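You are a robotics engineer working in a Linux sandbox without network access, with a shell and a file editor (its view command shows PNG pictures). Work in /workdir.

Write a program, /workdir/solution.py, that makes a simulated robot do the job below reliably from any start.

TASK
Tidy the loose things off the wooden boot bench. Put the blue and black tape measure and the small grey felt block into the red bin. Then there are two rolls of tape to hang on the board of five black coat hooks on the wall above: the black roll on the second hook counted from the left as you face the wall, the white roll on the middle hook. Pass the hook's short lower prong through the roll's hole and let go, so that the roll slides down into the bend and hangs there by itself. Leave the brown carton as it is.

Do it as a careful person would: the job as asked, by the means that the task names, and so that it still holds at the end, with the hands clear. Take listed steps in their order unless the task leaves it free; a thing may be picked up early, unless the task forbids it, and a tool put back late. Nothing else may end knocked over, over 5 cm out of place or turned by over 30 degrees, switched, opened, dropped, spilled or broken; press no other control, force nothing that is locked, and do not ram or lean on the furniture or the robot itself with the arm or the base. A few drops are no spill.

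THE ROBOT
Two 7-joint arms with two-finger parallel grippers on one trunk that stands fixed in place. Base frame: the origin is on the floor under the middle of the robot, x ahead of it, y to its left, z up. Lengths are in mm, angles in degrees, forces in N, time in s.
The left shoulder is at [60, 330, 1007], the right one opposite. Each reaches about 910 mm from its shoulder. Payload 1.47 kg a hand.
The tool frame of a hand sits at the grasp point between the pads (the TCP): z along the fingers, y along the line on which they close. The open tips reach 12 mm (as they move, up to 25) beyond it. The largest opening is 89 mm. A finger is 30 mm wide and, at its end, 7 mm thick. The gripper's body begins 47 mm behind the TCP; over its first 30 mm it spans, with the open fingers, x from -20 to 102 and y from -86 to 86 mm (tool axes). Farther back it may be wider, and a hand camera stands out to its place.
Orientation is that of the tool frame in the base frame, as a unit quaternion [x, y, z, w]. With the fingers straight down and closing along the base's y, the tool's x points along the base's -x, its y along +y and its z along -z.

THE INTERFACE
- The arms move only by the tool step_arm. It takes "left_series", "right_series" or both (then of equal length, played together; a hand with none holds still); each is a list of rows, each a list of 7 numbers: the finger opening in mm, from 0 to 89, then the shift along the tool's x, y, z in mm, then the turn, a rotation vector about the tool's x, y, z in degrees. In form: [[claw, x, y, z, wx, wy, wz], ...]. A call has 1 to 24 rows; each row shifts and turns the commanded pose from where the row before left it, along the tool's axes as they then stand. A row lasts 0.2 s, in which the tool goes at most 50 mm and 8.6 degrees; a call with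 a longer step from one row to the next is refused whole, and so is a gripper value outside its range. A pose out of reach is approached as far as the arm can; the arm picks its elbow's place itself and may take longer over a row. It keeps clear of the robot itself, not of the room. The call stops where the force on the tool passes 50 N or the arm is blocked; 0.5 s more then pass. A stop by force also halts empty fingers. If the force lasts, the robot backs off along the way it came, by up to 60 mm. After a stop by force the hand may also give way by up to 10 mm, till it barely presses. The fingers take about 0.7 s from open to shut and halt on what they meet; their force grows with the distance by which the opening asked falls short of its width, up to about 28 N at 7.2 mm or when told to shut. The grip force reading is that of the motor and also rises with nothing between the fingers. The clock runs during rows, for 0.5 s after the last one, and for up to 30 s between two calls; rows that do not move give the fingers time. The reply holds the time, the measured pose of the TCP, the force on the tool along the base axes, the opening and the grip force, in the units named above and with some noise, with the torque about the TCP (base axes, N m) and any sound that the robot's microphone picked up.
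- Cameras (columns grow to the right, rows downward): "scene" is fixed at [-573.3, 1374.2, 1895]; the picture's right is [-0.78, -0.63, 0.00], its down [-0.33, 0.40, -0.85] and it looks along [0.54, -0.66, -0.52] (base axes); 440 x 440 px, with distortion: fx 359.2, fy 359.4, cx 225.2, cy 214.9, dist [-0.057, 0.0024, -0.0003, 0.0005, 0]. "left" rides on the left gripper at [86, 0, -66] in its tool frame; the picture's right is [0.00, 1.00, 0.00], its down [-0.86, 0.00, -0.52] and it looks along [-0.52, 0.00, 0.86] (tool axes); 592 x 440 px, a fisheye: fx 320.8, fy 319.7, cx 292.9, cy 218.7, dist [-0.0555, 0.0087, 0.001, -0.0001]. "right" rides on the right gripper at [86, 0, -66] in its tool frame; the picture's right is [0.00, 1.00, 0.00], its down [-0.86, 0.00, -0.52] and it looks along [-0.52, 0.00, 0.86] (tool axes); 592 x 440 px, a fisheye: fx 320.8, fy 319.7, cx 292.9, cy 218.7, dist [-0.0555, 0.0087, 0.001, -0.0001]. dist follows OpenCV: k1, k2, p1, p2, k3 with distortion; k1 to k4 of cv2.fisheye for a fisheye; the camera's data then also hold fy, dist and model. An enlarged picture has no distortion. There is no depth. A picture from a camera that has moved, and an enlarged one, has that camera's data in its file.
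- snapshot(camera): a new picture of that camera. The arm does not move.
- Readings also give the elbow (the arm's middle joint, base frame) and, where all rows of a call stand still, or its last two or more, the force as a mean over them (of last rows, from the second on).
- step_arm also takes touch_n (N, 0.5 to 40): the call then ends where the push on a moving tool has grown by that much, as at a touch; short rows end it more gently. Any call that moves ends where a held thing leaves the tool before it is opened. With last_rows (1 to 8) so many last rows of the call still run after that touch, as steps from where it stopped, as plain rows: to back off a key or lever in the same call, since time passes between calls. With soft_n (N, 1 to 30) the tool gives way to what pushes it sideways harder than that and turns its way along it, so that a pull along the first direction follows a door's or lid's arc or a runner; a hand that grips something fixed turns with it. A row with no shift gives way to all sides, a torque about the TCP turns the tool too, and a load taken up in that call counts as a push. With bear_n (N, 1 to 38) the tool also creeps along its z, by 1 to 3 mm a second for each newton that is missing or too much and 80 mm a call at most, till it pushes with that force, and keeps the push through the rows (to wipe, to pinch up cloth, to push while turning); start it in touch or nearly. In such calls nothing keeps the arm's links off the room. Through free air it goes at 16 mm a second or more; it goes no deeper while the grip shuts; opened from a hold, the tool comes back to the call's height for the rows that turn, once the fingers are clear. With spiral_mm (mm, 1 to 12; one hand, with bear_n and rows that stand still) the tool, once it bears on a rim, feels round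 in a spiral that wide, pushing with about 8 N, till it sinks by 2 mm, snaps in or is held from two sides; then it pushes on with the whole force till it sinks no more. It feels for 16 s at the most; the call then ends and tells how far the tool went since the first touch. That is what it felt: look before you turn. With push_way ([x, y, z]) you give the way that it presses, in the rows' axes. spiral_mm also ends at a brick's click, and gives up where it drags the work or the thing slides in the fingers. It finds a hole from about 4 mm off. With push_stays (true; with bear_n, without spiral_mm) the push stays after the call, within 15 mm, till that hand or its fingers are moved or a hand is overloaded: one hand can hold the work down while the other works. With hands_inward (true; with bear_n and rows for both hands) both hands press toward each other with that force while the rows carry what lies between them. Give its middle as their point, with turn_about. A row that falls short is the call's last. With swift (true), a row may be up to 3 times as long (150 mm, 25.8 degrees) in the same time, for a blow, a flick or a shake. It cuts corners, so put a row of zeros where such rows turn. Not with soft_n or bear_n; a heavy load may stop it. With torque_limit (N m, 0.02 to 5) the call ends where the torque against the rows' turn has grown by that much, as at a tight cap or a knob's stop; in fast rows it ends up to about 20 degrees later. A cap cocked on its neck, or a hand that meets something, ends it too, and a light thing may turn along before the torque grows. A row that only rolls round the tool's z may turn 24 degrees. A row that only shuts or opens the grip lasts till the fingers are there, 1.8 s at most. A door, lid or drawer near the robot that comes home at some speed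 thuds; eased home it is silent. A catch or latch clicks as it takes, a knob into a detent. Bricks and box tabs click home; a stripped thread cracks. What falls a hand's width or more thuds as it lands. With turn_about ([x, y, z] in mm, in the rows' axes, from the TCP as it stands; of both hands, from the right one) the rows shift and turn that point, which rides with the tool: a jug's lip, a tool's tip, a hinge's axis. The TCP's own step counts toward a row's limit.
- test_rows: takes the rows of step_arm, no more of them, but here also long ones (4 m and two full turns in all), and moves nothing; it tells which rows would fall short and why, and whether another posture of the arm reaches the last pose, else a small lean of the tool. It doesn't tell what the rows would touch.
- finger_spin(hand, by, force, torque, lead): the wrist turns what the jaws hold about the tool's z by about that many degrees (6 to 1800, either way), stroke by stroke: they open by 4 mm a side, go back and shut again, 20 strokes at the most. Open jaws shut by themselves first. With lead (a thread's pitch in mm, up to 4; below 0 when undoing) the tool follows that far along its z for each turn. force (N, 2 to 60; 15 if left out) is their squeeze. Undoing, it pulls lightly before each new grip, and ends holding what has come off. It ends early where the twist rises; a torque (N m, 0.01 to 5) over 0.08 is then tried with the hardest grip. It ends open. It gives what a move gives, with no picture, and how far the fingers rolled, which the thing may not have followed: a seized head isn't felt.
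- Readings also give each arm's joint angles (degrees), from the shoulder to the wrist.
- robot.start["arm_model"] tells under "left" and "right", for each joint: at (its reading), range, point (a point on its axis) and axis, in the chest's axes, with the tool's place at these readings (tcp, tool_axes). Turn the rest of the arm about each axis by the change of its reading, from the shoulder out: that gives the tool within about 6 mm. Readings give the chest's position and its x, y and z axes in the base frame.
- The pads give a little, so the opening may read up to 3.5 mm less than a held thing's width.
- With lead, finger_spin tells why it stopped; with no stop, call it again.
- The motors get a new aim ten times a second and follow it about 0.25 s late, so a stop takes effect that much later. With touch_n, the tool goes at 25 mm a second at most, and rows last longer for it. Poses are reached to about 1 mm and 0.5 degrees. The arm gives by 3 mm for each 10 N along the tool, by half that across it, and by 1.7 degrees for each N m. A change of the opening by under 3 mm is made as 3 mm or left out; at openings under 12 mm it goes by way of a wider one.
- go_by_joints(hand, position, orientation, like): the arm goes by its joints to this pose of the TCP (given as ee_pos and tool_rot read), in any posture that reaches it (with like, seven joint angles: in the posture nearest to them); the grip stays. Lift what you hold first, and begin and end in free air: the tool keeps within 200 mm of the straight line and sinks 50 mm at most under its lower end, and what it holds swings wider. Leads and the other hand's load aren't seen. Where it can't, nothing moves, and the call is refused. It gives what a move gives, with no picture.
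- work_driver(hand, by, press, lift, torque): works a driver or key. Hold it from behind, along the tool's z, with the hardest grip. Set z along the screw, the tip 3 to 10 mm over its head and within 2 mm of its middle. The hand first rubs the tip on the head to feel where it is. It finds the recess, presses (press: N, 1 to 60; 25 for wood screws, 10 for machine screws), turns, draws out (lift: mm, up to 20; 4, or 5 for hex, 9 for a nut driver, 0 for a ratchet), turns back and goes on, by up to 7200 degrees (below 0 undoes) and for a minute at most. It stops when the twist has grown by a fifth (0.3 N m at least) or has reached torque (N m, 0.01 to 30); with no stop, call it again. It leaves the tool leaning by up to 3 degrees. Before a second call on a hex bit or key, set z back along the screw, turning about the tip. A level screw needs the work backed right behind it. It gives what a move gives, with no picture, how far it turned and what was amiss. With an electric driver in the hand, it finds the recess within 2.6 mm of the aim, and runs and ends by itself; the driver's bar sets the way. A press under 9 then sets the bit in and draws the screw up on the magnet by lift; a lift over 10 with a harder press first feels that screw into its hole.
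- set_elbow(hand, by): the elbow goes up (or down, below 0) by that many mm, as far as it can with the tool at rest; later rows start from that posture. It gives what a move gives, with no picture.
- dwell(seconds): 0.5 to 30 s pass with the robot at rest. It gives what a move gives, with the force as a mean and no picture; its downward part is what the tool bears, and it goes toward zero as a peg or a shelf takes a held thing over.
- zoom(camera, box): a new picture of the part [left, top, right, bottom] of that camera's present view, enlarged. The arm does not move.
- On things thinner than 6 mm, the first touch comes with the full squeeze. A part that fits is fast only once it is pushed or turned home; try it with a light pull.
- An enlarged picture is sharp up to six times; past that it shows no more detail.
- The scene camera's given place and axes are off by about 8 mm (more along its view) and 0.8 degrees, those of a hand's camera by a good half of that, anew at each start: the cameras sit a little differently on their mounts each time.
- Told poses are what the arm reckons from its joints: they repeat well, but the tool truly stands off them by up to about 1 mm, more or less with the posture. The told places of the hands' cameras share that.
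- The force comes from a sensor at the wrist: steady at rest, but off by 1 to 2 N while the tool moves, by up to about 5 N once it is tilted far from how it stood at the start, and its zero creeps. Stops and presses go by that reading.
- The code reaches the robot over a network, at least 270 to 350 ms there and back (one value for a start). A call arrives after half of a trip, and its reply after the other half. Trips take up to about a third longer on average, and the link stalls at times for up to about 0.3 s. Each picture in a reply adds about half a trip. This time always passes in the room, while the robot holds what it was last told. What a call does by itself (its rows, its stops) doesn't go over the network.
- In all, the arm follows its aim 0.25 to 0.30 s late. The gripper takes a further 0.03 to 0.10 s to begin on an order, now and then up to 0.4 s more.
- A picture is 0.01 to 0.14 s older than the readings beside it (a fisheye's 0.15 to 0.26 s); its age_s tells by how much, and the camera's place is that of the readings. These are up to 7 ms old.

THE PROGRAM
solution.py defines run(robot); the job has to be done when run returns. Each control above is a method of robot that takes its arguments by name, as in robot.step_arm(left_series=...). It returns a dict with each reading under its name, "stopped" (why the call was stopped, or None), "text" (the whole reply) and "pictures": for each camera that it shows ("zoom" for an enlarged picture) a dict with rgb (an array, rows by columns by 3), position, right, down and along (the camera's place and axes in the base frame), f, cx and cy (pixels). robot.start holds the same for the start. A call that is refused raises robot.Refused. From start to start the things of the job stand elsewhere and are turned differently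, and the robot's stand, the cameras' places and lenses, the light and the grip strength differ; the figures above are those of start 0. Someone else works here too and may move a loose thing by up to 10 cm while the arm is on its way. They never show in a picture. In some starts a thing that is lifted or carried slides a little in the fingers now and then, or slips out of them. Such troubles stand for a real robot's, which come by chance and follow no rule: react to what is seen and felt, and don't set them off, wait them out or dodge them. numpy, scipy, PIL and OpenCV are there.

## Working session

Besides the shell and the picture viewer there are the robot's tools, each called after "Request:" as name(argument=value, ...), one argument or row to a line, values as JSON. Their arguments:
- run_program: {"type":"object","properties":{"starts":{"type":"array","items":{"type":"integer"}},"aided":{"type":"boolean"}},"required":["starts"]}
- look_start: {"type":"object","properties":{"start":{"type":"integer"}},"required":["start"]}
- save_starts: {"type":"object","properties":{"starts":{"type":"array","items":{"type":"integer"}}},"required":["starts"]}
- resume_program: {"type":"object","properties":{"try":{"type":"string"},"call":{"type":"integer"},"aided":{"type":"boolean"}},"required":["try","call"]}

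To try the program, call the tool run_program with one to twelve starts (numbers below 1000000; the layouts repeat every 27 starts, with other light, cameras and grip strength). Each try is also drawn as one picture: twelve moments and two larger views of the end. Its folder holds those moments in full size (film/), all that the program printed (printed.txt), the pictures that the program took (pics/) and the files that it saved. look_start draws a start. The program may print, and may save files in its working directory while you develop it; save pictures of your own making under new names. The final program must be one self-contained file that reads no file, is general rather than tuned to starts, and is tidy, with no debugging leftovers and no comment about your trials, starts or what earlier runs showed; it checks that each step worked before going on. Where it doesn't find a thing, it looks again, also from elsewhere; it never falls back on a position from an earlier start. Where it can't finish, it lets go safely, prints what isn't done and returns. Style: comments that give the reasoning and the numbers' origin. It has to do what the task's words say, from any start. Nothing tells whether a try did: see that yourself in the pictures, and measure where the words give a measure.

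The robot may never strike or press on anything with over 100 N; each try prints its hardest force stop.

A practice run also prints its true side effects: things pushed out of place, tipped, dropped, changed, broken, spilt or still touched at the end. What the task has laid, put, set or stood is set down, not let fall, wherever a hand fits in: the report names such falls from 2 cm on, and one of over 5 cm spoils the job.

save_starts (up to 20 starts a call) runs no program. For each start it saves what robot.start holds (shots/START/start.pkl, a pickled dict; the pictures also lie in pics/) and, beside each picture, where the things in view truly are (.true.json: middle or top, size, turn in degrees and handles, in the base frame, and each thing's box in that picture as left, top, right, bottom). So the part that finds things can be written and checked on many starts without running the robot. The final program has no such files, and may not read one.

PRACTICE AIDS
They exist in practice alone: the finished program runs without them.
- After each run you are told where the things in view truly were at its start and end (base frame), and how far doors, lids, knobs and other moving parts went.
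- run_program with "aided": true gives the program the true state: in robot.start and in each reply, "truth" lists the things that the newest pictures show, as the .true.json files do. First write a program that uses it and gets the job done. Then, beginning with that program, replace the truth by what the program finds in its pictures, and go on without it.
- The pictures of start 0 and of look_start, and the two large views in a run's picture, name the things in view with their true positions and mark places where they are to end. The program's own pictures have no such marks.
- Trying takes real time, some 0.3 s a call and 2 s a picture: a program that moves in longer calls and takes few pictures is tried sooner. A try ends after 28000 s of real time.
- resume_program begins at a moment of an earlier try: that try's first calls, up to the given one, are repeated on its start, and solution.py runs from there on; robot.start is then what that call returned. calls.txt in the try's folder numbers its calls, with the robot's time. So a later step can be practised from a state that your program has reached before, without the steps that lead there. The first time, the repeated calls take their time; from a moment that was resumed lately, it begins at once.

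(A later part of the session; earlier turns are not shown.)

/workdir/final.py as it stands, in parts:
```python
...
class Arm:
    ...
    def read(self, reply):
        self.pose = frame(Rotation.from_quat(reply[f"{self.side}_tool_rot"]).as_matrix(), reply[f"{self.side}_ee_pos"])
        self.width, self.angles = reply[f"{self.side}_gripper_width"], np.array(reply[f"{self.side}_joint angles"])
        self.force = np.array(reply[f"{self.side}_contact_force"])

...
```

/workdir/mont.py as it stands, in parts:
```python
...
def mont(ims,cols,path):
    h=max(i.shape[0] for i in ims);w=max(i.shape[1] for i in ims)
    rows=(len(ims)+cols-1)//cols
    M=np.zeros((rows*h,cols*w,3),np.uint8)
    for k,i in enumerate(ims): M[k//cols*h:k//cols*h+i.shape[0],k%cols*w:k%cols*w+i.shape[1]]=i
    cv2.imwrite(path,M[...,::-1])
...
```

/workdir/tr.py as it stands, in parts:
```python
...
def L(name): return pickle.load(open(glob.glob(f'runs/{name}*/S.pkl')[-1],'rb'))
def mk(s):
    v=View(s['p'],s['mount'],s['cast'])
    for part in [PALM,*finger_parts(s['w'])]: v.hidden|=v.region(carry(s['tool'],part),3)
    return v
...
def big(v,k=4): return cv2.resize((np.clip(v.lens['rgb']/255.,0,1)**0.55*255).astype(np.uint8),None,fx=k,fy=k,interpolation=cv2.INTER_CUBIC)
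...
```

```bash
cd /workdir && cat parts/d_rack.py parts/e_chain.py; cat tr.py tc.py tv.py dev.py; ls runs
```

```text
# ---------------------------------------------------------------------------------------------- the hooks

def slab_outline(slab, eye, spacing):
    """The outline of a flat box on the wall: its front edges, or its back edges where a side face shows."""
    (low, high), edges = slab, []
    for axis, (side, inward) in itertools.product((1, 2), ((low, 1), (high, -1))):
        start, end = slab.copy()
        start[axis] = end[axis] = side[axis]
        start[0] = end[0] = high[0] if (side[axis] - eye[axis]) * inward > 0 else low[0]
        edges.append(stroke(start, end, inward * np.eye(3)[axis], int(norm(end - start) / spacing)))
    return np.vstack(edges)


def hook_outline(eye):
    """The outline of one hook: that of its plate and its rods, as far as they don't cover one another."""
    rods = np.vstack([stroke((a[0], 0, a[1]), (b[0], 0, b[1]), 0, int(norm(np.subtract(a, b)) / 2.5))
                      for prong in PRONGS for a, b in itertools.pairwise(prong)])
    middle, further = rods[:, 0], rods[:, 1]
    aside = ROD * unit(np.cross(further - middle, middle - eye))
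    outline = np.vstack([slab_outline(PLATE, eye, 3),
                         *(np.stack([middle + side, further + side, middle], 1) for side in (aside, -aside))])
    rays = unit(outline[:, 0] + 2.5 * unit(outline[:, 0] - outline[:, 2]) - eye)  # these pass just outside
    past_rods = norm(np.cross(rays[:, None], middle - eye)).min(1) > ROD + 1
    hits = eye + rays * (PLATE[0, 0] - eye[0]) / rays[:, :1]
    return outline[past_rods & ((hits < PLATE[0] - 1) | (hits > PLATE[1] + 1))[:, 1:].any(1)]


def refit_rack(view, rack, doubt):
    """The rack's frame, fitted to the hooks from a guess that is off by `doubt` mm at most.

    Also returns, for each hook, the share of its outline that is found in the picture.
    """
    def outlines(eye):
        return [hook_outline(eye - place) + place for place in HOOK_PITCH * np.arange(2, -3, -1)[:, None] * Y]

    darkness = -np.log(view.red + 20)  # in red light the brown board stands out best from both wall and hooks
    reach = max(doubt * view.pixels_per_mm(origin(rack)), 4)
    rack, _ = align(view, darkness, lambda eye: np.vstack(outlines(eye)), rack, (doubt, doubt, doubt, 0, 0, 0.7),
                    (reach, 0.7 * reach + 1, 0.4 * reach + 1, 3, 2))
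    shares = []
    for outline in outlines(carry(inverse(rack), view.eye)):
        edges, _, strength = find_edges(view, darkness, carry(rack, outline), 3)
        shares.append(np.mean((strength > 0.2) & (norm(edges - view.project(carry(rack, outline[:, 0]))) < 1.3)))
    return rack, np.array(shares)


def find_rack(view, wall):
    """The frame of the rack, or None, and how many of its hooks the view shows."""
    cell, (low, high) = 2.0, BOARD
    ys, zs = carry(inverse(wall), view.eye)[1] + np.arange(-900, 900, cell), np.arange(500, 1600, cell)
    pixels = view.project(carry(wall, np.c_[(*grid([low[0] - high[0]], ys, zs),)])).reshape(len(ys), len(zs), 2)
    shade = view.red / np.median(view.red[~view.hidden])  # the board has under 0.6 of the wall's red, a hook 0.2
    y, z = (np.abs(offset) * cell for offset in np.indices((401, 81)) - np.array([200, 40])[:, None, None])
    middle = (low[2] + high[2]) / 2
    on_board = (y < high[1]) & (z < high[2] - middle)
    on_hook = (np.abs((y + 70) % HOOK_PITCH - 70) < PLATE[1, 1]) & (y < high[1]) & (z < 25)
    response = sum(cv2.filter2D(sample(image * ~view.hidden, pixels), -1, pattern, borderType=cv2.BORDER_CONSTANT)
                   for image, pattern in ((2 * ramp(shade, 0.75, 0.55) - 1, (on_board - 0.6 * ~on_board) / on_board.sum()),
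                                          (ramp(shade, 0.3, 0.15), on_hook / on_hook.sum() - on_board / on_board.sum())))
    i, j = np.unravel_index(response.argmax(), response.shape)
    if response[i, j] < 0.8:
        return None, 0
    rack, shares = refit_rack(view, wall @ shift(-high[0], ys[i], zs[j] - middle), 10)
    return rack, (shares > 0.35).sum()


def refit_roll(view, guesses):
    """The pose of a roll that faces the camera, starting from the best of some guesses, and the fit's support.

    The card core is the only warm-coloured part of a roll, so the same test serves for black and for white.
    """
    core = view.red - view.blue  # unlike a ratio, a difference has its edge in the same place on either
    core /= max(np.median(core[view.warmth > 0.4]) if (view.warmth > 0.4).any() else 0, 10)
    pose = guesses[len(guesses) // 2]
    eye = carry(inverse(pose), view.eye)
    rim = circle(ROLL_IN, ROLL_WIDTH, 36)
    far_side = dot(rim[:, :2], rim[:, :2] - eye[:2]) > 300  # where the inside of the core faces the camera
    lining = np.vstack([rim[far_side] - depth * Z for depth in (3, 12, 24, 36)])
    face = np.vstack([circle(radius, ROLL_WIDTH, 36) for radius in (42, 47)] + [circle(ROLL_IN, -8, 36)[far_side]])
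    votes = (ramp(core, 0.2, 0.7) - 0.5) * ~view.hidden
    scores = [sample(votes, view.project(carry(guesses, points))).mean(-1) for points in (lining, face)]
    pose = guesses[(scores[0] - scores[1]).argmax()]

    def outline(eye):
        back = hoop(ROLL_IN - 0.3, 0, 1)  # the hole is a polygon inside its nominal circle
        crossing = back[:, 0] + (eye - back[:, 0]) * ROLL_WIDTH / eye[2]  # where the line of sight leaves the hole
        return np.vstack([hoop(ROLL_CORE, ROLL_WIDTH, -1), back[norm(crossing[:, :2]) < ROLL_IN - 3]])

    reach = 3 * view.pixels_per_mm(origin(pose))
    return align(view, core, outline, pose, (4, 4, 4, 4, 6, 0), (reach + 3, 0.6 * reach + 2, 4, 3))


# Depths on the way onto a hook. Its tip is met at -20; from 5 on the roll can't slide off it; at 12 it meets the root.
SIGHTING, READY, NEAR, SECURE, HOME = -90.0, -55.0, -31.0, 5.0, 11.5
SIGHTING_LIFT = -70.0  # this much lower, the camera sees the whole hook over the roll's rim
RELEASE = 50.0         # the opening in which the roll can swing down without touching a finger


def threading_pose(hook, depth, lift=0.0, aside=0.0):
    """The roll's pose on its way onto a hook.

    Its wall (18 mm) has to pass between the tip of the lower prong and the upper prong, with about 2.5 mm of play.
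    The gap runs 32 degrees downhill. `depth` counts along that, from where the middle of the wall is in the gap.
    """
    return hook @ shift(6.5, 0, 10.4) @ spin(Y, -58) @ shift(lift - 47, aside, -depth - ROLL_WIDTH / 2)


def hanging_pose(hook):
    """Where a roll comes to rest: on the tip and the root of the lower prong, tilted by 13 degrees."""
    return hook @ shift(5.7, 0, -38) @ spin(Y, -77) @ shift(z=-ROLL_WIDTH / 2)


# ---------------------------------------------------------------------------------------------- an arm's joints
# A posture is an array of the seven joint angles.

def apply(matrix, vector):
    return (matrix @ vector[..., None])[..., 0]


def angle_about(axis, a, b):
    return np.degrees(np.arctan2(dot(axis, np.cross(a, b)), dot(a, b) - dot(axis, a) * dot(axis, b)))


def triad(a, b):
    """Axes of which the first lies along `a` and the second toward `b`."""
    normal = unit(np.cross(a, b))
    return np.stack(np.broadcast_arrays(unit(a), np.cross(normal, unit(a)), normal), -1)


def meet(a, cos_a, b, cos_b):
    """The two unit vectors that make given angles with the unit vectors `a` and `b`; NaN where there are none."""
    cos = dot(a, b)
    inside = ((cos_a - cos_b * cos)[..., None] * a + (cos_b - cos_a * cos)[..., None] * b) / (1 - cos ** 2)[..., None]
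    across = np.sqrt(1 - dot(inside, inside))[..., None] * unit(np.cross(a, b))
    return np.stack([inside + across, inside - across])


class Chain:
    """The arm model of the robot's description, in the base frame."""

    def __init__(self, start, side):
        model, chest = start["arm_model"][side], frame(np.transpose(start["chest axes"]), start["chest position"])
        self.at, (self.low, self.high) = np.array(model["at"]), np.transpose(model["range"])
        self.points = carry(chest, np.array(model["point"]))
        self.axes = unit(apply(chest[:3, :3], np.array(model["axis"])))
        self.tool = chest @ frame(np.transpose(model["tool_axes"]), model["tcp"])
        self.shoulder = self.points[1]
        # Balls that cover the arm, measured on pictures of it: the link that each rides on, its middle, its radius.
        a, (shoulder, elbow, wrist, flange) = self.axes * np.sign(self.axes[0, 2]), self.points[[1, 3, 4, 6]]
        self.riders, self.middles, self.radii = map(np.array, zip(
            (0, shoulder, 52), (1, shoulder + 80 * a[1], 50), (1, shoulder + 70 * a[1] + 100 * a[2], 50),
            (1, shoulder + 130 * a[2], 52), (2, shoulder + 210 * a[2], 48), (2, elbow + 15 * a[3], 50),
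            (3, elbow - 75 * a[3], 48), (3, wrist - 260 * a[4] - 62 * a[3], 46), (3, wrist - 250 * a[4], 46),
            (3, wrist - 180 * a[4], 45), (4, wrist - 125 * a[4], 44), (4, wrist - 65 * a[4] - 55 * a[5], 30),
            (4, wrist - 40 * a[5], 42), (5, wrist + 20 * a[5], 45), (5, flange - 100 * a[6], 48),
            (5, flange - 35 * a[6], 42)))

    def links(self, postures):
        """How each of the seven links has moved from where the model has it."""
        turns = [turn(self.axes[k], postures[..., k] - self.at[k]) for k in range(7)]
        moves = [frame(axes, point - axes @ point) for axes, point in zip(turns, self.points)]
        return np.stack(list(itertools.accumulate(moves, np.matmul)), -3)

    def pose(self, postures):
        return self.links(postures)[..., 6, :, :] @ self.tool

    def balls(self, postures, hand):
        """The middles and the radii of the arm's balls, followed by those given for the hand."""
        links = self.links(postures)[..., [*self.riders, *[6] * len(hand)], :, :]
        middles = np.vstack([self.middles, carry(self.tool, hand[:, :3])])
        return apply(links[..., :3, :3], middles) + origin(links), np.r_[self.radii, hand[:, 3]]

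    def slack(self, postures):
        """How far the joints are from their ends, at the least."""
        return np.minimum(postures - self.low, self.high - postures).min(-1)

    def reaches(self, poses):
        """A quick test for stacks of poses: the wrist's centre lies 247 mm behind the TCP and 76 mm aside, and gets
        649 mm from the shoulder at the most. 10 mm of that are kept in hand."""
        shoulder = carry(inverse(poses), self.shoulder)
        return np.hypot(norm(shoulder[..., :2]) - 76, shoulder[..., 2] + 247) < 639

    @np.errstate(invalid="ignore", divide="ignore")
    def solve(self, pose):
        """All postures that reach a pose, for angles of the last joint that are 5 degrees apart.

        With that angle given, the wrist's centre is known. Its distance sets the elbow, the right angle between
        the fifth and the sixth axis sets the elbow's swing, and the rest are the angles of two rotations.
        """
        axes, points = self.axes, self.points
        d7 = np.arange(self.low[6], self.high[6], 5.0) - self.at[6]
        sixth = pose @ inverse(self.tool) @ shift(*points[6]) @ spin(axes[6], -d7) @ shift(*-points[6])
        wrist, turned6 = carry(sixth, points[4]) - self.shoulder, sixth[:, :3, :3]
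        upper, fore = (v - axes[3] * (v @ axes[3]) for v in (self.shoulder - points[3], points[4] - points[3]))
        bend = np.arccos((upper @ upper + fore @ fore - dot(wrist, wrist)) / (2 * norm(upper) * norm(fore)))
        given = angle_about(axes[3], upper, fore)
        d4 = np.sign(given) * np.degrees(bend) - given
        elbow = turn(axes[3], d4)
        bent_wrist, bent_axis = points[3] + elbow @ (points[4] - points[3]) - self.shoulder, elbow @ axes[4]
        forearm = meet(unit(wrist), dot(unit(bent_wrist), bent_axis), turned6 @ axes[5], 0)
        turned3 = triad(wrist, forearm) @ np.swapaxes(triad(bent_wrist, bent_axis), -1, -2)
        rest = np.swapaxes(turned3 @ elbow, -1, -2) @ turned6
        d5 = angle_about(axes[4], axes[5], rest @ axes[5])
        d6 = angle_about(axes[5], axes[4], turn(axes[4], -d5) @ rest @ axes[4])
        upper_arm = turned3 @ axes[2]
        raised = meet(axes[0], upper_arm @ axes[0], axes[1], np.zeros(d5.shape))
        d1, d2 = angle_about(axes[0], raised, upper_arm), angle_about(axes[1], axes[2], raised)
        d3 = angle_about(axes[2], axes[1], turn(axes[1], -d2) @ turn(axes[0], -d1) @ turned3 @ axes[1])
        postures = np.stack(np.broadcast_arrays(d1, d2, d3, d4, d5, d6, d7), -1).reshape(-1, 7) + self.at
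        middle = (self.low + self.high) / 2
        postures = (postures - middle + 180) % 360 - 180 + middle
        return postures[self.slack(postures) > 0]

    def track(self, postures, poses):
        """The postures along poses that lie close together. In straight moves the robot's joints turn as little
        as they can, with a radian of the tool counting as much as 300 mm."""
        trail = [postures]
        for pose in poses:
            for _ in range(2):
                links = self.links(postures)
                tool, axes = links[..., 6, :, :] @ self.tool, apply(links[..., :3, :3], self.axes)
                levers = origin(tool)[..., None, :] - apply(links[..., :3, :3], self.points) - origin(links)
                rates = np.concatenate([np.cross(axes, levers) / 300, axes], -1)
                error = np.concatenate([(origin(pose) - origin(tool)) / 300,
                                        np.cross(tool[..., :3, :3], pose[:3, :3], axis=-2).sum(-1) / 2], -1)
                damped = np.swapaxes(rates, -1, -2) @ rates + 1e-4 * np.eye(6)
                postures = postures + np.degrees(rates @ np.linalg.solve(damped, error[..., None]))[..., 0]
            trail.append(postures)
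        return np.stack(trail, -2)
import pickle,time,sys,glob
for f in ['a_geometry','b_things','c_vision','d_rack']: exec(open(f'parts/{f}.py').read())
from mont import mont
np.set_printoptions(precision=2,suppress=True,linewidth=200)
def L(name): return pickle.load(open(glob.glob(f'runs/{name}*/S.pkl')[-1],'rb'))
def mk(s):
    v=View(s['p'],s['mount'],s['cast'])
    for part in [PALM,*finger_parts(s['w'])]: v.hidden|=v.region(carry(s['tool'],part),3)
    return v
def true_rack(S):
    for s in S:
        for t in s['truth']:
            if 'third' in t['name']: return shift(*t['top'])@spin(Z,t['yaw']+90)@shift(-5.7,0,-32)
def big(v,k=4): return cv2.resize((np.clip(v.lens['rgb']/255.,0,1)**0.55*255).astype(np.uint8),None,fx=k,fy=k,interpolation=cv2.INTER_CUBIC)
def dots(im,px,c,k=4,r=1):
    for p in px: cv2.circle(im,tuple(np.round((p+.5)*k-.5).astype(int).tolist()),r,c,-1)
def crop(im,v,pt,w,h,k=4):
    c=((v.project(pt)+.5)*k).astype(int);return cv2.getRectSubPix(im,(w,h),(float(c[0]),float(c[1])))
# close-up accuracy on saved views
exec(open('tr.py').read())
N={'red bin':'parts bin','black roll':'tape roll','white roll':'tape roll','tape measure':'tape measure','felt block':'felt block'}
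E={}
for r in sys.argv[1:]:
  for f in sorted(glob.glob(f'runs/{r}*/S.pkl')):
    S=pickle.load(open(f,'rb'));last=[]
    for k,s in enumerate(S):
        if s['wall'] is None or origin(s['tool'])[2]>900 or s['load'] or any(np.allclose(s['tool'],l,atol=4) for l in last): continue
        last.append(s['tool'])
        T=[Thing("red bin","red",[BIN]),Thing("carton","brown",[CARTON]),Thing("black roll","black",[ROLL]),Thing("white roll","white",[ROLL]),Thing("tape measure","blue and black",tape_measure_shapes()),Thing("felt block","grey",block_shapes())]
        room=Room(T,s['wall'])
        v=mk(s)
        try: ob=bench_region(v,room)
        except Setback: continue
        o=''
        for t in T:
            t.pose=s['known'][t.name];t.shape=t.shapes[0]
        for t in T:
            if t.pose is not None and origin(t.pose)[2]>600: continue
            fo=locate(v,s['wall'],ob,t,T[0])
            if fo and (fo[0] is ROLL or fo[0] is CARTON): v.hidden|=v.region(carry(fo[1],fo[0].points()))
            if t.name=='carton': continue
            if not fo and t.pose is not None and t.shape is ROLL: v.hidden|=v.region(carry(t.pose,ROLL.points()))
            if not fo:
                if t.pose is not None and norm(origin(t.pose)[:2]-origin(s['tool'])[:2])<70: o+=f' MISSED {t.name}'
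                continue
            sh,p,iv=fo
            if norm(origin(p)-v.eye)>330: continue
            c=[x for x in s['truth'] if x['name']==N[t.name]]
            if not c: o+=f' GHOST {t.name}';continue
            tt=min(c,key=lambda x:norm(np.array(x['centre'])-origin(p)));e=origin(p)[:2]-tt['centre'][:2]
            dy=0 if sh is ROLL else (np.degrees(np.arctan2(p[1,0],p[0,0]))-tt['yaw']+90)%180-90
            if tt['tilt']>10: dy=0
            E.setdefault(t.name,[]).append((norm(e),abs(dy)))
            if norm(e)>4 or abs(dy)>5 or (sh is not t.shapes[0])!=(tt['tilt']>10): o+=f" {t.name}{'' if sh is t.shapes[0] else '(fallen)'} {e} {dy:.0f} iv{iv:.2f}"
        if o: print(f.split('/')[1],k,o)
for n,e in E.items(): print(n,len(e),np.median(e,0),np.max(e,0))
import pickle,time,sys
for f in ['a_geometry','b_things','c_vision']: exec(open(f'parts/{f}.py').read())
from tab import truth
np.set_printoptions(precision=2,suppress=True,linewidth=200)
def toolpose(d,n): return frame(Rotation.from_quat(d[n+'_tool_rot']).as_matrix(),d[n+'_ee_pos'])
def mkview(p,tool,w,mount,cast):
    v=View(p,mount,cast)
    for part in [PALM,*finger_parts(w)]: v.hidden|=v.region(carry(tool,part),3)
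    return v
def castof(p):
    c=np.median((p['rgb'][60:380,100:500].reshape(-1,3)+1.0)/(p['rgb'][60:380,100:500,1].reshape(-1,1)+1.0),0);return c
def things():
    return [Thing('bin','red',[BIN]),Thing('black','black',[ROLL]),Thing('white','white',[ROLL]),Thing('tm','blue and black',tape_measure_shapes()),Thing('block','grey',block_shapes()),Thing('carton','brown',[CARTON])]
def truths(s):
    T=truth(s);h=[t for t in T if 'second' in t['name']][0];yaw=h['yaw']+90
    wall=spin(Z,yaw)@shift(np.array(h['top'])@turn(Z,yaw)[:,0]+55,0,460)
    rolls=sorted([t for t in T if t['name']=='tape roll'],key=lambda t:-carry(inverse(wall),t['centre'])[1])
    g=lambda n:[t for t in T if t['name']==n][0]
    return wall,dict(bin=g('parts bin'),black=rolls[0],white=rolls[1],tm=g('tape measure'),block=g('felt block'))
if __name__=='__main__':
  E={};W=[]
  for s in range(int(sys.argv[1]),int(sys.argv[2])):
    d=pickle.load(open(f'shots/{s}/start.pkl','rb'));t0=time.time();V=[]
    for n in('left','right'):
        p=d['pictures'][n];tool=toolpose(d,n);w=d[n+'_gripper_width'];cast=castof(p)
        V.append(mkview(p,tool,w,calibrate(p,tool,w,cast),cast))
    wall=find_wall(V);tw,T=truths(s);e=step_between(tw,wall);W.append(e[[0,5]]);line=f'{s} wall {e[0]:.1f} {e[5]:.2f} |'
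    for v in V:
        th=things();wl=refit_wall(v,wall,0.3)[0];ob=bench_region(v,Room([],wl))
        for t in th:
            r=locate(v,wl,ob,t,th[0])
            if r is None: line+=f' {t.name}:-';continue
            if t.name=='carton': line+=f" carton:{(carry(inverse(tw),origin(r[1]))-carry(inverse(tw),T['black']['centre']))[:2].round()}";continue
            t.shape,t.pose=r[:2];dp=origin(t.pose)[:2]-T[t.name]['centre'][:2]
            dy=(np.degrees(np.arctan2(t.pose[1,0],t.pose[0,0]))-T[t.name]['yaw']+90)%180-90 if t.shape is not ROLL else 0
            E.setdefault(t.name,[]).append([*dp,dy])
            line+=f" {t.name}:{norm(dp):.0f}"+(f"/{dy:.0f}" if dy else '')+('F' if t.shape is not t.shapes[0] else '')
            if t.shape is ROLL: v.hidden|=v.region(carry(t.pose,ROLL.hull))
        line+=' |'
    print(line,round(time.time()-t0,1))
  print('wall',np.mean(W,0),np.std(W,0))
  for k,e in E.items(): e=np.array(e);print(k,len(e),np.median(e,0),1.48*np.median(np.abs(e-np.median(e,0)),0))


# ======================= DEV WRAPPER (not part of the final program) =======================
import pickle as _pk, time as _tm
np.set_printoptions(precision=1, suppress=True, linewidth=200)
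DEV = dict(Q=[], t=0, truth=[], S=[], calls=0, tests=0, cpu=_tm.process_time())
class _Spy:
    def __init__(s, r): s._r = r; s.start = r.start; s.Refused = r.Refused; DEV['truth'] = r.start.get('truth', [])
    def __getattr__(s, n):
        f = getattr(s._r, n)
        def g(**k):
            DEV['calls'] += 1
            try: d = f(**k)
            except s.Refused as e:
                print('   refused', n, str(e)[:200]); raise
            if 'time' in d: DEV['t'] = d['time']
            if 'left_elbow' in d: DEV['Q'].append((DEV['calls'], n, {a: d[a] for a in d if a.startswith(('left_', 'right_'))}))
            if n == 'test_rows':
                DEV['tests'] += 1
                open('tests.txt', 'a').write(f"c{DEV['calls']} {len(list(k.values())[0])} {d['text'][:400]}\n")
            if n == 'snapshot' and 'truth' in d: DEV['truth'] = d['truth']
            if d.get('stopped') and 'as much as was asked' not in d['stopped']: print('   STOPPED', n, d['stopped'])
            for l in d.get('text', '').split('\n'):
                if 'sound' in l.lower() or 'heard' in l.lower(): print('   SOUND', l[:150])
            return d
        return g
import builtins as _b
def print(*a):
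    _b.print(*a, file=open('log.txt', 'a'))
    if str(a[0]).startswith(('Setback', 'Done', 'Not done')): _b.print(f"[{DEV['t']:.0f}]", *a)
def _log(*a): print(f"[{DEV['t']:.0f}s c{DEV['calls']}]", *a)
def _true(name, near):
    T = [t for t in DEV['truth'] if t['name'] == name or name in t['name']]
    return min(T, key=lambda t: norm(np.array(t.get('centre', t.get('top'))) - near)) if T else None
_N = {'red bin': 'parts bin', 'black roll': 'tape roll', 'white roll': 'tape roll', 'tape measure': 'tape measure', 'felt block': 'felt block'}
def _wrap(cls, name, after=None, before=None):
    f = getattr(cls, name)
    def g(s, *a, **k):
        if before: before(s, *a, **k)
        r = f(s, *a, **k)
        if after: after(s, r, *a, **k)
        return r
    setattr(cls, name, g)
def _view(s, v, picture=None):
    DEV['S'].append(dict(p=v.lens, side=s.side, tool=s.pose, w=s.width, mount=s.mount, cast=s.cast, truth=DEV['truth'], t=DEV['t'],
                         load=s.load and (s.load[0].name, s.load[1]), wall=DEV['job'].room.wall, rack=DEV['job'].room.rack,
                         known={t.name: t.pose for t in DEV['job'].room.things}))
def _view2(s, v, picture=None):
    _view(s, v)
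    if s.load and s.load[0].shape is not ROLL:
        t = _true(_N[s.load[0].name], origin(s.pose))
        if t: _log('in hand: slid', carry(inverse(s.pose), np.array(t['centre'])) - carry(s.load[1], s.load[0].shape.size[2] / 2 * Z), 'tilt', t['tilt'])
_wrap(Arm, 'view', _view2)
def _upd(s, seen, view, held=None):
    o = ''
    for t in seen:
        if t.name == 'carton': continue
        if norm(origin(t.pose) - view.eye) > 450: continue
        tt = _true(_N[t.name], origin(t.pose))
        if tt is None: o += f" {t.name}@{origin(t.pose).round()}"; continue
        dy = 0 if t.shape is ROLL else (np.degrees(np.arctan2(t.pose[1, 0], t.pose[0, 0])) - tt['yaw'] + 90) % 180 - 90
        o += f" {t.name}{'' if t.shape is t.shapes[0] else '(fallen)'}:{origin(t.pose)[:2] - tt['centre'][:2]}/{dy:.0f}"
    w = s.room.wall
    _log(f"look#{len(DEV['S']) - 1} wall {origin(w) @ w[:3, 0]:.1f} {np.degrees(np.arctan2(w[1, 0], w[0, 0])):.1f}", o)
_wrap(Job, 'update', _upd)
def _plan(s, r, thing, *a):
    if r is None: _log('plan', thing.name, None); return
    g = r[1]
    if DEV.get('last') is not None and np.allclose(DEV['last'], g.pose, atol=5): return
    DEV['last'] = g.pose
    l = inverse(s.room.wall) @ g.pose
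    _log('plan', thing.name, r[0].side, 'at', origin(g.pose), 'lean', round(np.degrees(np.arccos(np.clip(-l[2, 2], -1, 1)))), 'yaw', round(np.degrees(np.arctan2(l[0, 1], -l[1, 1]))), 'open', g.opening, 'cost', round(g.cost), 'held', origin(g.held), 'tests', DEV['tests'], 'cpu', round(_tm.process_time() - DEV['cpu']))
_wrap(Job, 'plan', _plan)
_wrap(Job, 'take', lambda s, r, *a: _log('taken, width', r.width, r.angles.round()))
_wrap(Job, 'search', None, lambda s, t: _log('SEARCH', t.name))
_wrap(Job, '__init__', None, lambda s, r: DEV.update(job=s))
def _feel(s, r, goal, force, mm=5.0):
    if 1: _log('feel', r, 'off', origin(s.pose) - origin(goal), 'F', s.force)
_wrap(Arm, 'feel', _feel)
def _true_rack(wall):
    t = _true('third coat', np.zeros(3)); 
    if t is None: return None
    A = spin(Z, t['yaw'] + 90); return shift(*t['top']) @ A @ shift(-5.7, 0, -32)
def _mg(s, r, arm):
    roll, held = arm.load; tt = _true('tape roll', origin(arm.pose))
    ax = threading_pose(s.room.wall, 0)[:3, :3]
    _log(f"grip#{len(DEV['S']) - 1} held", carry(held, 20 * Z), 'axis', round(np.degrees(np.arctan2(held[0, 2], -held[2, 2])), 1), 'sup', DEV['sup'],
         *(('roll err', (carry(arm.pose @ held, 20 * Z) - tt['centre']) @ ax, 'tilt', round(np.degrees(np.arccos(np.clip((arm.pose @ held)[2, 2], -1, 1))), 1), tt['tilt']) if tt else ()))
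_wrap(Job, 'measure_grip', _mg)
_rr, _rk = refit_roll, refit_rack
def refit_roll(view, g):
    p, sup = _rr(view, g); DEV['sup'] = round(sup, 2); DEV['roll'] = p; return p, sup
def refit_rack(view, rack, doubt):
    r, sh = _rk(view, rack, doubt); tr = _true_rack(None)
    _log('rack', (sh * 100).round(), 'moved', origin(r) - origin(rack), *(('err', (origin(r) - origin(tr)) @ threading_pose(r, 0)[:3, :3]) if tr is not None else ()))
    return r, sh
def _hangs(s, r, roll, n):
    _log('hangs', roll.name, r, 'sup', DEV['sup'], step_between(hanging_pose(hook_pose(s.room.rack, n)), DEV['roll']))
_wrap(Job, 'hangs', _hangs)
def _t0(s, arm, hook): DEV['th'] = []; DEV['hook'] = hook
def _rest(s, f):
    if DEV.get('th') is not None and s.load: DEV['th'].append((carry(inverse(threading_pose(DEV['hook'], 0)) @ s.pose @ s.load[1], np.array([47., 0, 0])) - (47, 0, 0), f @ threading_pose(DEV['hook'], 0)[:3, :3]))
_wrap(Arm, 'rest', _rest)
def _t1(s, r, arm, hook):
    T = DEV['th']; DEV['th'] = None
    _log('thread', r, arm.angles.round(), len(T), ' '.join(f"{-p[2]:.0f}/{p[0]:.1f}:{(f - T[0][1]).round(1).tolist()}".replace(' ', '') for k, (p, f) in enumerate(T) if norm(f - T[0][1]) > 0.7 or k == len(T) - 1))
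_wrap(Job, 'thread', _t1, _t0)
def _parts(sp, q):
    m, r = sp.chain.balls(q, sp.hand); d = sp.room.distance(m) - r
    return f"margin {sp.margin(q).min():.0f} links {d[..., 1:16].min():.0f}@{np.unravel_index(d[..., 1:16].argmin(), d[..., 1:16].shape)[-1] + 1} hand {d[..., 16:].min():.0f} slack {sp.chain.slack(q).min():.0f}"
_sw = Arm.swing
def _swing(s, q):
    a, n, c = s.angles, len(s.refused), DEV['calls']
    r = _sw(s, q)
    if DEV['calls'] - c == 1:
        sp = DEV['job'].space(s, s.load, False); info = _parts(sp, np.linspace(a, q, 12)) + ' | end ' + _parts(sp, q)
        open('swings.txt', 'a').write(f"c{DEV['calls']} {s.side} {r} off {np.abs(s.angles - q).max():.0f} {info}\n")
        if not r: _log('SWING FAILED', s.side, a.round(), '->', q.round(), 'now', s.angles.round(), info)
    return r
Arm.swing = _swing
_tv = Job.travel
def _travel(s, arm, work, *a, **k):
    c, t = DEV['calls'], _tm.process_time(); r = _tv(s, arm, work, *a, **k)
    if DEV['calls'] - c != 1: _log('travel', arm.side, r, origin(work[0]).round(), 'calls', DEV['calls'] - c, arm.angles.round(), _parts(s.space(arm, arm.load, False), arm.angles), 'cpu', round(_tm.process_time() - t, 1))
    return r
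Job.travel = _travel
_run = run
def run(robot):
    try: _run(_Spy(robot))
    finally:
        _log('end; tests', DEV['tests'], 'cpu', round(_tm.process_time() - DEV['cpu']))
        _pk.dump(DEV['S'], open('S.pkl', 'wb')); _pk.dump(DEV['Q'], open('Q.pkl', 'wb'))
002_start1
004_start1
005_start1
006_start1
007_start1
008_start1
009_start1
010_start1
011_start1
012_start1
013_start0
013_start1
014_start0
014_start2
014_start3
015_start0
015_start11
015_start15
015_start16
015_start22
015_start26
016_start0
016_start11
016_start12
016_start16
016_start22
016_start3
017_start12
018_start1
019_start12
019_start16
019_start22
```

```bash
cd /workdir && cat mont.py; cat runs/019_start22/log.txt | cut -c1-220 | head -90
```

```text
import pickle,numpy as np,cv2,sys
def mont(ims,cols,path):
    h=max(i.shape[0] for i in ims);w=max(i.shape[1] for i in ims)
    rows=(len(ims)+cols-1)//cols
    M=np.zeros((rows*h,cols*w,3),np.uint8)
    for k,i in enumerate(ims): M[k//cols*h:k//cols*h+i.shape[0],k%cols*w:k%cols*w+i.shape[1]]=i
    cv2.imwrite(path,M[...,::-1])
if __name__=='__main__':
  for cam in ['scene','left']:
    ims=[]
    for s in range(20):
        d=pickle.load(open(f'shots/{s}/start.pkl','rb'))
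        im=d['pictures'][cam]['rgb'].copy()
        cv2.putText(im,str(s),(10,30),0,1,(255,255,0),2)
        ims.append(im)
    mont(ims[:12],4,f'view/{cam}a.png');mont(ims[12:],4,f'view/{cam}b.png')
[0s c0] look#1 wall 747.7 -45.1 
[0s c0] look#1 wall 752.6 -45.1 
[0s c0] plan tape measure right at [ 291.  -351.8  504.1] lean 0 yaw -66 open 54 cost 0 held [ 0.  -0.  44.1] tests 0 cpu 2
[14s c7] travel right True [ 291. -352.  619.] calls 6 [ -27.   36.    6.  147. -132.    5. -139.] margin 32 links 139@7 hand 72 slack 34 cpu 0.6
[14s c8] look#2 wall 752.6 -45.1  white roll:[0.4 0.5]/0 tape measure:[-1.1 -0.2]/1
[26s c12] feel False off [-0.   0.7  0.1] F [ 0.2  0.3 -0.6]
   STOPPED step_arm stopped in row 7 (right hand): the held thing left the tool; the commanded pose is now the measured one
Setback: the tape measure slipped out of the fingers.
[30s c15] SEARCH tape measure
[36s c19] travel right True [ 341. -398.  720.] calls 4 [  62.   23.  -61.  156. -153.    8. -155.] margin 52 links 242@13 hand 160 slack 20 cpu 0.3
[38s c21] look#3 wall 751.8 -45.1  white roll:[-0.6  0.1]/0 felt block:[-45.5 250.1]/10
[42s c23] travel right True [ 405. -335.  790.] calls 2 [  87.   34.  -80.  142. -151.  -17. -148.] margin 64 links 243@13 hand 159 slack 24 cpu 0.1
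[42s c24] look#4 wall 752.5 -45.1  felt block:[-45.5 250.1]/10
[59s c33] travel right True [ 277. -462.  790.] calls 9 [ 116.   29. -105.  174.  132.    4.  -74.] margin 12 links 279@15 hand 159 slack 7 cpu 0.8
[59s c34] look#5 wall 752.2 -45.1 
[63s c36] travel right True [ 346. -393.  860.] calls 2 [ 142.   18. -128.  154.  150.  -24.  -95.] margin 65 links 281@15 hand 160 slack 25 cpu 0.1
[63s c37] look#6 wall 752.4 -45.1 
[73s c42] travel right True [  55. -683.  860.] calls 5 [  50.   23. -148.  160.   65.   40. -106.] margin 53 links 272@13 hand 159 slack 21 cpu 0.3
[73s c43] look#7 wall 752.3 -45.1 
[83s c48] travel right True [ 636. -104.  860.] calls 5 [ 86.  71. -80.  97.  51.  56.  46.] margin 103 links 280@15 hand 159 slack 47 cpu 0.6
[83s c49] look#8 wall 753.7 -45.1 
[83s c49] plan tape measure right at [ 349.5 -360.6  504.1] lean 0 yaw -180 open 54 cost 0 held [-0.   0.  44.1] tests 0 cpu 10
[92s c53] travel right True [ 350. -361.  619.] calls 3 [ 67.  58. -50. 147. 104.  42. 150.] margin 65 links 203@14 hand 71 slack 25 cpu 0.3
[92s c54] look#9 wall 756.0 -45.1  black roll:[-0.2 -1.4]/0 white roll:[-0.6  0.1]/0 tape measure:[-15.7   7.4]/-1
[92s c54] plan tape measure right at [ 325.3 -364.6  504.1] lean 0 yaw -69 open 54 cost 0 held [-0.   0.  44.1] tests 0 cpu 12
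[99s c57] travel right True [ 325. -365.  619.] calls 3 [ 74.  62. -52. 151. 110.  48.  39.] margin 69 links 220@14 hand 71 slack 30 cpu 0.2
[99s c58] look#10 wall 753.0 -45.1  white roll:[-0.6  0.1]/0 tape measure:[-15.7   7.4]/-1
[108s c61] feel False off [-0.4  0.2  0.2] F [ 0.2  0.1 -0.5]
Setback: the fingers shut to 0 mm on the tape measure.
[114s c66] look#11 wall 752.2 -45.1  white roll:[-0.6  0.1]/0 tape measure:[-19.5  -3.1]/5
[114s c66] plan tape measure right at [ 383.1 -391.4  504. ] lean 10 yaw 115 open 54 cost 6 held [ 5.8 -0.  43.6] tests 0 cpu 14
[123s c70] travel right True [ 383. -391.  619.] calls 4 [ 18.  38. -14. 147.  31.  -0. -95.] margin 92 links 175@14 hand 72 slack 34 cpu 0.4
[123s c71] look#12 wall 752.2 -45.1  white roll:[-0.6  0.1]/0
[123s c71] SEARCH tape measure
[130s c74] travel right True [ 364. -375.  720.] calls 3 [ 84.  43. -54. 153. 142.   6. -58.] margin 76 links 280@15 hand 160 slack 28 cpu 0.3
[131s c76] look#13 wall 752.9 -45.1  white roll:[ 0.3 -0.8]/0 tape measure:[-19.5  -3.1]/5 felt block:[-1.6 -1.4]/0
[139s c80] travel right True [ 383. -391.  619.] calls 3 [  57.   55.  -43.  140.   87.   27. -132.] margin 99 links 176@14 hand 71 slack 41 cpu 0.3
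[139s c81] look#14 wall 753.0 -45.1  white roll:[ 0.3 -0.8]/0 tape measure:[-19.5  -3.1]/5 felt block:[-1.6 -1.4]/0
[150s c85] feel True off [ 1.1 -0.7 12.8] F [-0.2 -0.7 -0.3]
Setback: the hand touched something on its way down to the tape measure.
[152s c86] plan tape measure right at [ 378.8 -403.3  504.1] lean 0 yaw 115 open 54 cost 11 held [10.8 -0.  44.1] tests 0 cpu 18
[153s c88] look#15 wall 752.5 -45.0  white roll:[ 0.3 -0.8]/0 tape measure:[-19.5  -3.1]/5 felt block:[-1.6 -1.4]/0
[153s c88] plan tape measure right at [ 381.8 -394.9  504. ] lean 10 yaw 115 open 54 cost 6 held [-5.8 -0.  43.6] tests 0 cpu 18
[162s c91] feel True off [-1.9 -1.1 12.5] F [-0.7 -0.6  1.2]
Setback: the hand touched something on its way down to the tape measure.
[164s c92] plan tape measure right at [ 378.8 -403.3  504.1] lean 0 yaw 115 open 54 cost 11 held [10.8 -0.  44.1] tests 0 cpu 19
[166s c94] look#16 wall 753.0 -45.0  white roll:[ 0.3 -0.8]/0 tape measure:[-19.5  -3.1]/5 felt block:[-1.6 -1.4]/0
[174s c97] feel True off [-0.9 -0.1 10.2] F [ 0.2 -0.6 -0.5]
Setback: the hand touched something on its way down to the tape measure.
[176s c98] plan tape measure right at [ 386.1 -383.   504.1] lean 0 yaw 115 open 54 cost 11 held [-10.8  -0.   44.1] tests 0 cpu 20
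[178s c100] look#17 wall 752.5 -45.0  white roll:[-1.2 -3.1]/0 tape measure:[-19.5  -3.1]/5 felt block:[-1.6 -1.4]/0
[186s c102] feel True off [-0.   0.8 10.2] F [-0.8 -0.2  0.9]
Setback: the hand touched something on its way down to the tape measure.
[188s c103] plan tape measure right at [ 379.4 -401.5  504. ] lean 10 yaw 115 open 54 cost 17 held [16.5 -0.  41.8] tests 0 cpu 21
[189s c105] look#18 wall 752.6 -45.0  white roll:[-1.2 -3.1]/0 tape measure:[-19.5  -3.1]/5 felt block:[-1.6 -1.4]/0
[189s c105] plan tape measure right at [ 383.7 -389.7  503.5] lean 20 yaw 115 open 54 cost 12 held [11.5 -0.  42.1] tests 0 cpu 22
[198s c107] feel True off [-0.2  0.7 14.8] F [ 1.1 -0.3 -0.5]
Setback: the hand touched something on its way down to the tape measure.
[199s c108] plan felt block right at [ 378.3 -610.3  490.8] lean 20 yaw -179 open 72 cost 12 held [ 7.7  0.  30. ] tests 0 cpu 23
[208s c112] travel right True [ 378. -610.  606.] calls 4 [  -8.   60.  -39.  136.  -44.  -40. -119.] margin 59 links 74@15 hand 15 slack 45 cpu 0.3
[209s c114] look#19 wall 752.3 -45.0  felt block:[-1.1 -0.9]/0
[219s c118] feel False off [-0.5  0.7 -1.1] F [ 0.3 -0.3 -1. ]
   STOPPED step_arm stopped in row 5 (right hand): the held thing left the tool; the commanded pose is now the measured one
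Setback: the felt block slipped out of the fingers.
[226s c122] SEARCH felt block
[226s c122] travel right False [ 254. -484.  720.] calls 0 [  -8.   62.  -40.  136.  -44.  -41. -118.] margin 59 links 74@15 hand 15 slack 46 cpu 0.0
[226s c122] travel right False [ 212. -442.  720.] calls 0 [  -8.   62.  -40.  136.  -44.  -41. -118.] margin 59 links 74@15 hand 15 slack 46 cpu 0.0
[226s c122] travel right False [ 169. -399.  720.] calls 0 [  -8.   62.  -40.  136.  -44.  -41. -118.] margin 59 links 74@15 hand 15 slack 46 cpu 0.0
[226s c122] travel left False [ 254. -484.  720.] calls 0 [  90.  -52.  -33.   97.  -32.  126. -132.] margin 62 links 130@5 hand 405 slack 43 cpu 0.0
[226s c122] travel left False [ 212. -442.  720.] calls 0 [  90.  -52.  -33.   97.  -32.  126. -132.] margin 62 links 130@5 hand 405 slack 43 cpu 0.0
[226s c122] travel left False [ 169. -399.  720.] calls 0 [  90.  -52.  -33.   97.  -32.  126. -132.] margin 62 links 130@5 hand 405 slack 43 cpu 0.0
[233s c126] travel right True [ 318. -421.  790.] calls 4 [ 107.   23. -115.  161. -158.   -5. -162.] margin 29 links 241@13 hand 160 slack 13 cpu 0.2
[234s c128] look#20 wall 752.2 -45.0  felt block:[ 13.1 225.5]/0
Setback: no way was found to take the felt block where it belongs.
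Setback: no way was found to take the felt block where it belongs.
Setback: no way was found to take the felt block where it belongs.
Setback: no way was found to take the felt block where it belongs.
Setback: no way was found to take the felt block where it belongs.
Setback: no way was found to take the felt block where it belongs.
[246s c130] SWING FAILED right [ 100.   47. -128.  135. -156.  -18. -152.] -> [  91.   74. -142.  111. -146.  -32. -151.] now [ -1. -13.  28. 118.  86. -77. -54.] margin -20 links 175@13 hand 44 slack 19 | end margin -20
[251s c133] travel right True [ 418. -179. 1380.] calls 5 [-59. -38.  87. 101. 100. -72. -73.] margin 49 links 369@15 hand 208 slack 23 cpu 0.4
[251s c134] rack [ 98. 100.  99. 100. 100.] moved [-0.4 -0.1  4.5] err [ 0.9 -1.5 -1.4]
[251s c134] plan black roll right at [ 622.3 -249.1  492. ] lean 45 yaw -30 open 50.0 cost 65 held [-20.2 -43.   25.2] tests 0 cpu 28
[264s c140] travel right True [ 622. -249.  607.] calls 5 [-116.  -86.  129.   89.   21.   40.  100.] margin 82 links 190@14 hand 83 slack 30 cpu 0.5
[264s c141] look#22 wall 753.9 -45.1  black roll:[-0.2 -1.4]/0 white roll:[-1.  -2.3]/0 tape measure:[11.7 12.6]/68
[274s c145] feel False off [-0.4  0.3  1. ] F [ 1.6  0.1 -1.1]
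[278s c147] taken, width 24.8 [-115.  -86.  128.   89.   22.   41.   99.]
[286s c149] travel right True [ 561. -213. 1498.] calls 2 [-81. -55.  56.  88. -21.  36.  59.] margin 90 links 246@15 hand 36 slack 61 cpu 0.0
[286s c150] grip#23 held [ -6.  -39.5  11.7] axis 38.2 sup 0.62 roll err [-0.2 -1.3 -0.8] tilt 64.7 64
[286s c150] rack [73. 69. 99. 96. 36.] moved [-0.6 -0.4 -0.4] err [ 0.5 -2.2 -1.5]
```

```bash
cd /workdir && cat runs/019_start16/log.txt | cut -c1-220 | head -50; cat > t.py <<'E'
exec(open('tr.py').read())
S=L('019_start22');ims=[]
for k in (2,3,4,5,6,8,12,20):
    v=mk(S[k]);ims.append(big(v,1))
mont(ims,4)
E
python t.py
```

```text
[0s c0] look#1 wall 648.8 0.1 
[0s c0] look#1 wall 650.0 0.0 
[0s c0] plan tape measure right at [609.7 -92.6 503.5] lean 20 yaw 179 open 54 cost 15 held [11.5 -0.  42.1] tests 0 cpu 2
[10s c5] travel right True [610. -93. 618.] calls 4 [  36.   56.  -12.  106.  -10.    1. -138.] margin 47 links 62@15 hand 3 slack 37 cpu 0.3
[10s c6] look#2 wall 653.1 0.0  red bin:[-0.6 -4.3]/-0 tape measure:[ 3.2 -1. ]/0
[20s c10] feel False off [-0.   0.5 -0.2] F [-0.1 -0.5  0.3]
[24s c12] taken, width 32.0 [  34.   56.  -11.  106.  -11.    1. -139.]
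[24s c13] in hand: slid [ 2.4  0.1 -1.3] tilt 1
[24s c13] look#3 wall 652.7 0.0  red bin:[-0.6 -4.3]/-0
[29s c15] in hand: slid [ 2.3  0.7 -1.2] tilt 1
[29s c15] look#4 wall 652.7 0.0  red bin:[ 1.5 -0.2]/-1
[41s c21] feel True off [-0.  -0.9 14.8] F [-0.1 -0.1 -2.5]
[44s c24] look#5 wall 652.7 0.0  red bin:[1.5 0.3]/-1 tape measure:[ 0.8 -1.3]/0
[44s c24] plan felt block right at [491.2 219.5 491.7] lean 30 yaw 2 open 72 cost 28 held [-3.  -0.  34.8] tests 0 cpu 8
[58s c29] travel right True [491. 220. 607.] calls 5 [ 83.  81. -38.  72.  22.  22.  57.] margin 69 links 212@15 hand 89 slack 37 cpu 0.5
[60s c31] look#6 wall 653.2 -0.1  black roll:[1.8 1.6]/0 white roll:[0.8 2.8]/0 tape measure:[ -7.  575.2]/62 felt block:[0.7 1.4]/0
Setback: no way was found to take the felt block where it belongs.
Setback: no way was found to take the felt block where it belongs.
Setback: no way was found to take the felt block where it belongs.
Setback: no way was found to take the felt block where it belongs.
Setback: no way was found to take the felt block where it belongs.
Setback: no way was found to take the felt block where it belongs.
Setback: no way was found to take the felt block where it belongs.
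[72s c36] travel right True [ 327. -330. 1230.] calls 5 [ 101.   47. -148.   98.   27.  121.  140.] margin 67 links 176@14 hand 167 slack 28 cpu 0.3
[78s c39] SWING FAILED left [ 58. -64. -17. 128.   9.  46. -96.] -> [ 44. -70.  -9. 144.  30.   7. -78.] now [  28.  -68.   -3.  140.   64.   18. -103.] margin -20 links 278@15 hand 177 slack 37 | end margin -20 links 31
[78s c39] SWING FAILED left [ 58. -64. -17. 128.   9.  46. -96.] -> [ 29. -76.  -2. 160.  51. -33. -60.] now [  28.  -68.   -3.  140.   64.   18. -103.] margin -10 links 278@15 hand 176 slack 21 | end margin 54 links 367
[81s c41] travel left True [ 324.  372. 1380.] calls 10 [ 40. -75.  -2. 157.  59. -41. -72.] margin 62 links 370@15 hand 208 slack 24 cpu 1.0
[81s c42] rack [98. 97. 99. 99. 97.] moved [-0.9  1.2  7.4] err [ 0.4 -0.2 -2.6]
[81s c42] plan black roll left at [539.4 544.6 492.8] lean 30 yaw 0 open 50.0 cost 0 held [-14.2  43.   29.7] tests 0 cpu 12
[94s c48] travel left True [539. 545. 608.] calls 5 [  -6.   52.  -17.  113.  124.   24. -134.] margin 113 links 133@13 hand 43 slack 41 cpu 0.4
[94s c49] look#8 wall 650.6 -0.1  black roll:[-1.  -0.2]/0 white roll:[-0.8 -0.4]/0 felt block:[0.7 1.4]/0
[104s c53] feel False off [ 0.6 -0.4 -0.6] F [-0.2 -0.2  0.3]
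[108s c55] taken, width 24.8 [  -6.   52.  -18.  113.  124.   25. -134.]
[117s c57] travel left True [ 448.  533. 1498.] calls 2 [-21. -32. -12. 102.  54.  38. -56.] margin 113 links 247@15 hand 33 slack 78 cpu 0.0
[117s c58] grip#9 held [-2.4 44.5 11.3] axis 25.5 sup 0.61 roll err [-0.6 -0.2  0.5] tilt 62.6 63
[117s c58] rack [92. 93. 97. 52.  0.] moved [-1.5 -0.1  0.7] err [ 0.2 -0.3 -1. ]
[121s c62] grip#10 held [-2.6 44.3 11.8] axis 25.6 sup 0.62 roll err [-0.3 -0.1  1.1] tilt 58.0 58
[121s c62] rack [94. 42. 73.  0.  0.] moved [ 0.1  0.2 -0.2] err [ 0.  -0.1 -1.2]
[128s c67] feel False off [-0.5 -0.5  0.2] F [-0.2  0.6 -0.6]
[168s c103] grip#11 held [-2.5 44.6 12.3] axis 22.7 sup 0.61 roll err [-0.7 -0.8  0.4] tilt 61.1 61
[168s c103] thread True [-20. -12.  -7.  84.  48.  35. -48.] 19 -29/-0.2:[-0.5,-0.5,0.0] -16/0.4:[-0.7,0.1,0.4] 10/1.1:[1.2,0.2,3.4]
[177s c109] hangs black roll True sup 1.0 [ 0.3 -1.2  3.6 -0.1  0.3  0. ]
[177s c109] plan white roll left at [525.6 318.7 492.8] lean 30 yaw -15 open 50.0 cost 4 held [-14.2 -43.   29.7] tests 0 cpu 15
[190s c115] travel left True [526. 319. 608.] calls 5 [-37.  64.  37. 135.  21. -41. -60.] margin 80 links 171@15 hand 56 slack 46 cpu 0.4
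[190s c116] look#13 wall 651.1 0.1  white roll:[-0.8 -0.4]/0 felt block:[-1.  1.]/0
[198s c118] feel False off [ 0.7  0.4 -0.9] F [ 0.1 -0.2  0.1]
[202s c120] taken, width 23.6 [-37.  64.  36. 136.  20. -41. -59.]
[214s c127] travel left True [ 446.  307. 1499.] calls 7 [ 15. -44.  -6. 115. -29.  23.  23.] margin 113 links 248@15 hand 33 slack 66 cpu 0.8
[214s c128] grip#14 held [ -3.3 -41.4  13.9] axis 25.5 sup 0.64 roll err [-0.6 -0.2 -0.1] tilt 62.6 63
[214s c128] rack [42. 47. 90. 97. 94.] moved [ 1.  -0.7 -1. ] err [-0.3 -0.8 -2.6]Traceback (most recent call last):
  File "/workdir/t.py", line 5, in <module>
    mont(ims,4)
    ~~~~^^^^^^^
TypeError: mont() missing 1 required positional argument: 'path'
```

```bash
cd /workdir && cat > t.py <<'E'
exec(open('tr.py').read())
S=L('019_start22');ims=[]
for k in (2,3,4,9,10,12,14,20):
    v=mk(S[k]);ims.append(big(v,1))
S=L('019_start16');ims.append(big(mk(S[6]),1))
mont(ims,3,'view/a.png')
E
python t.py
```

```text
(no output)
```

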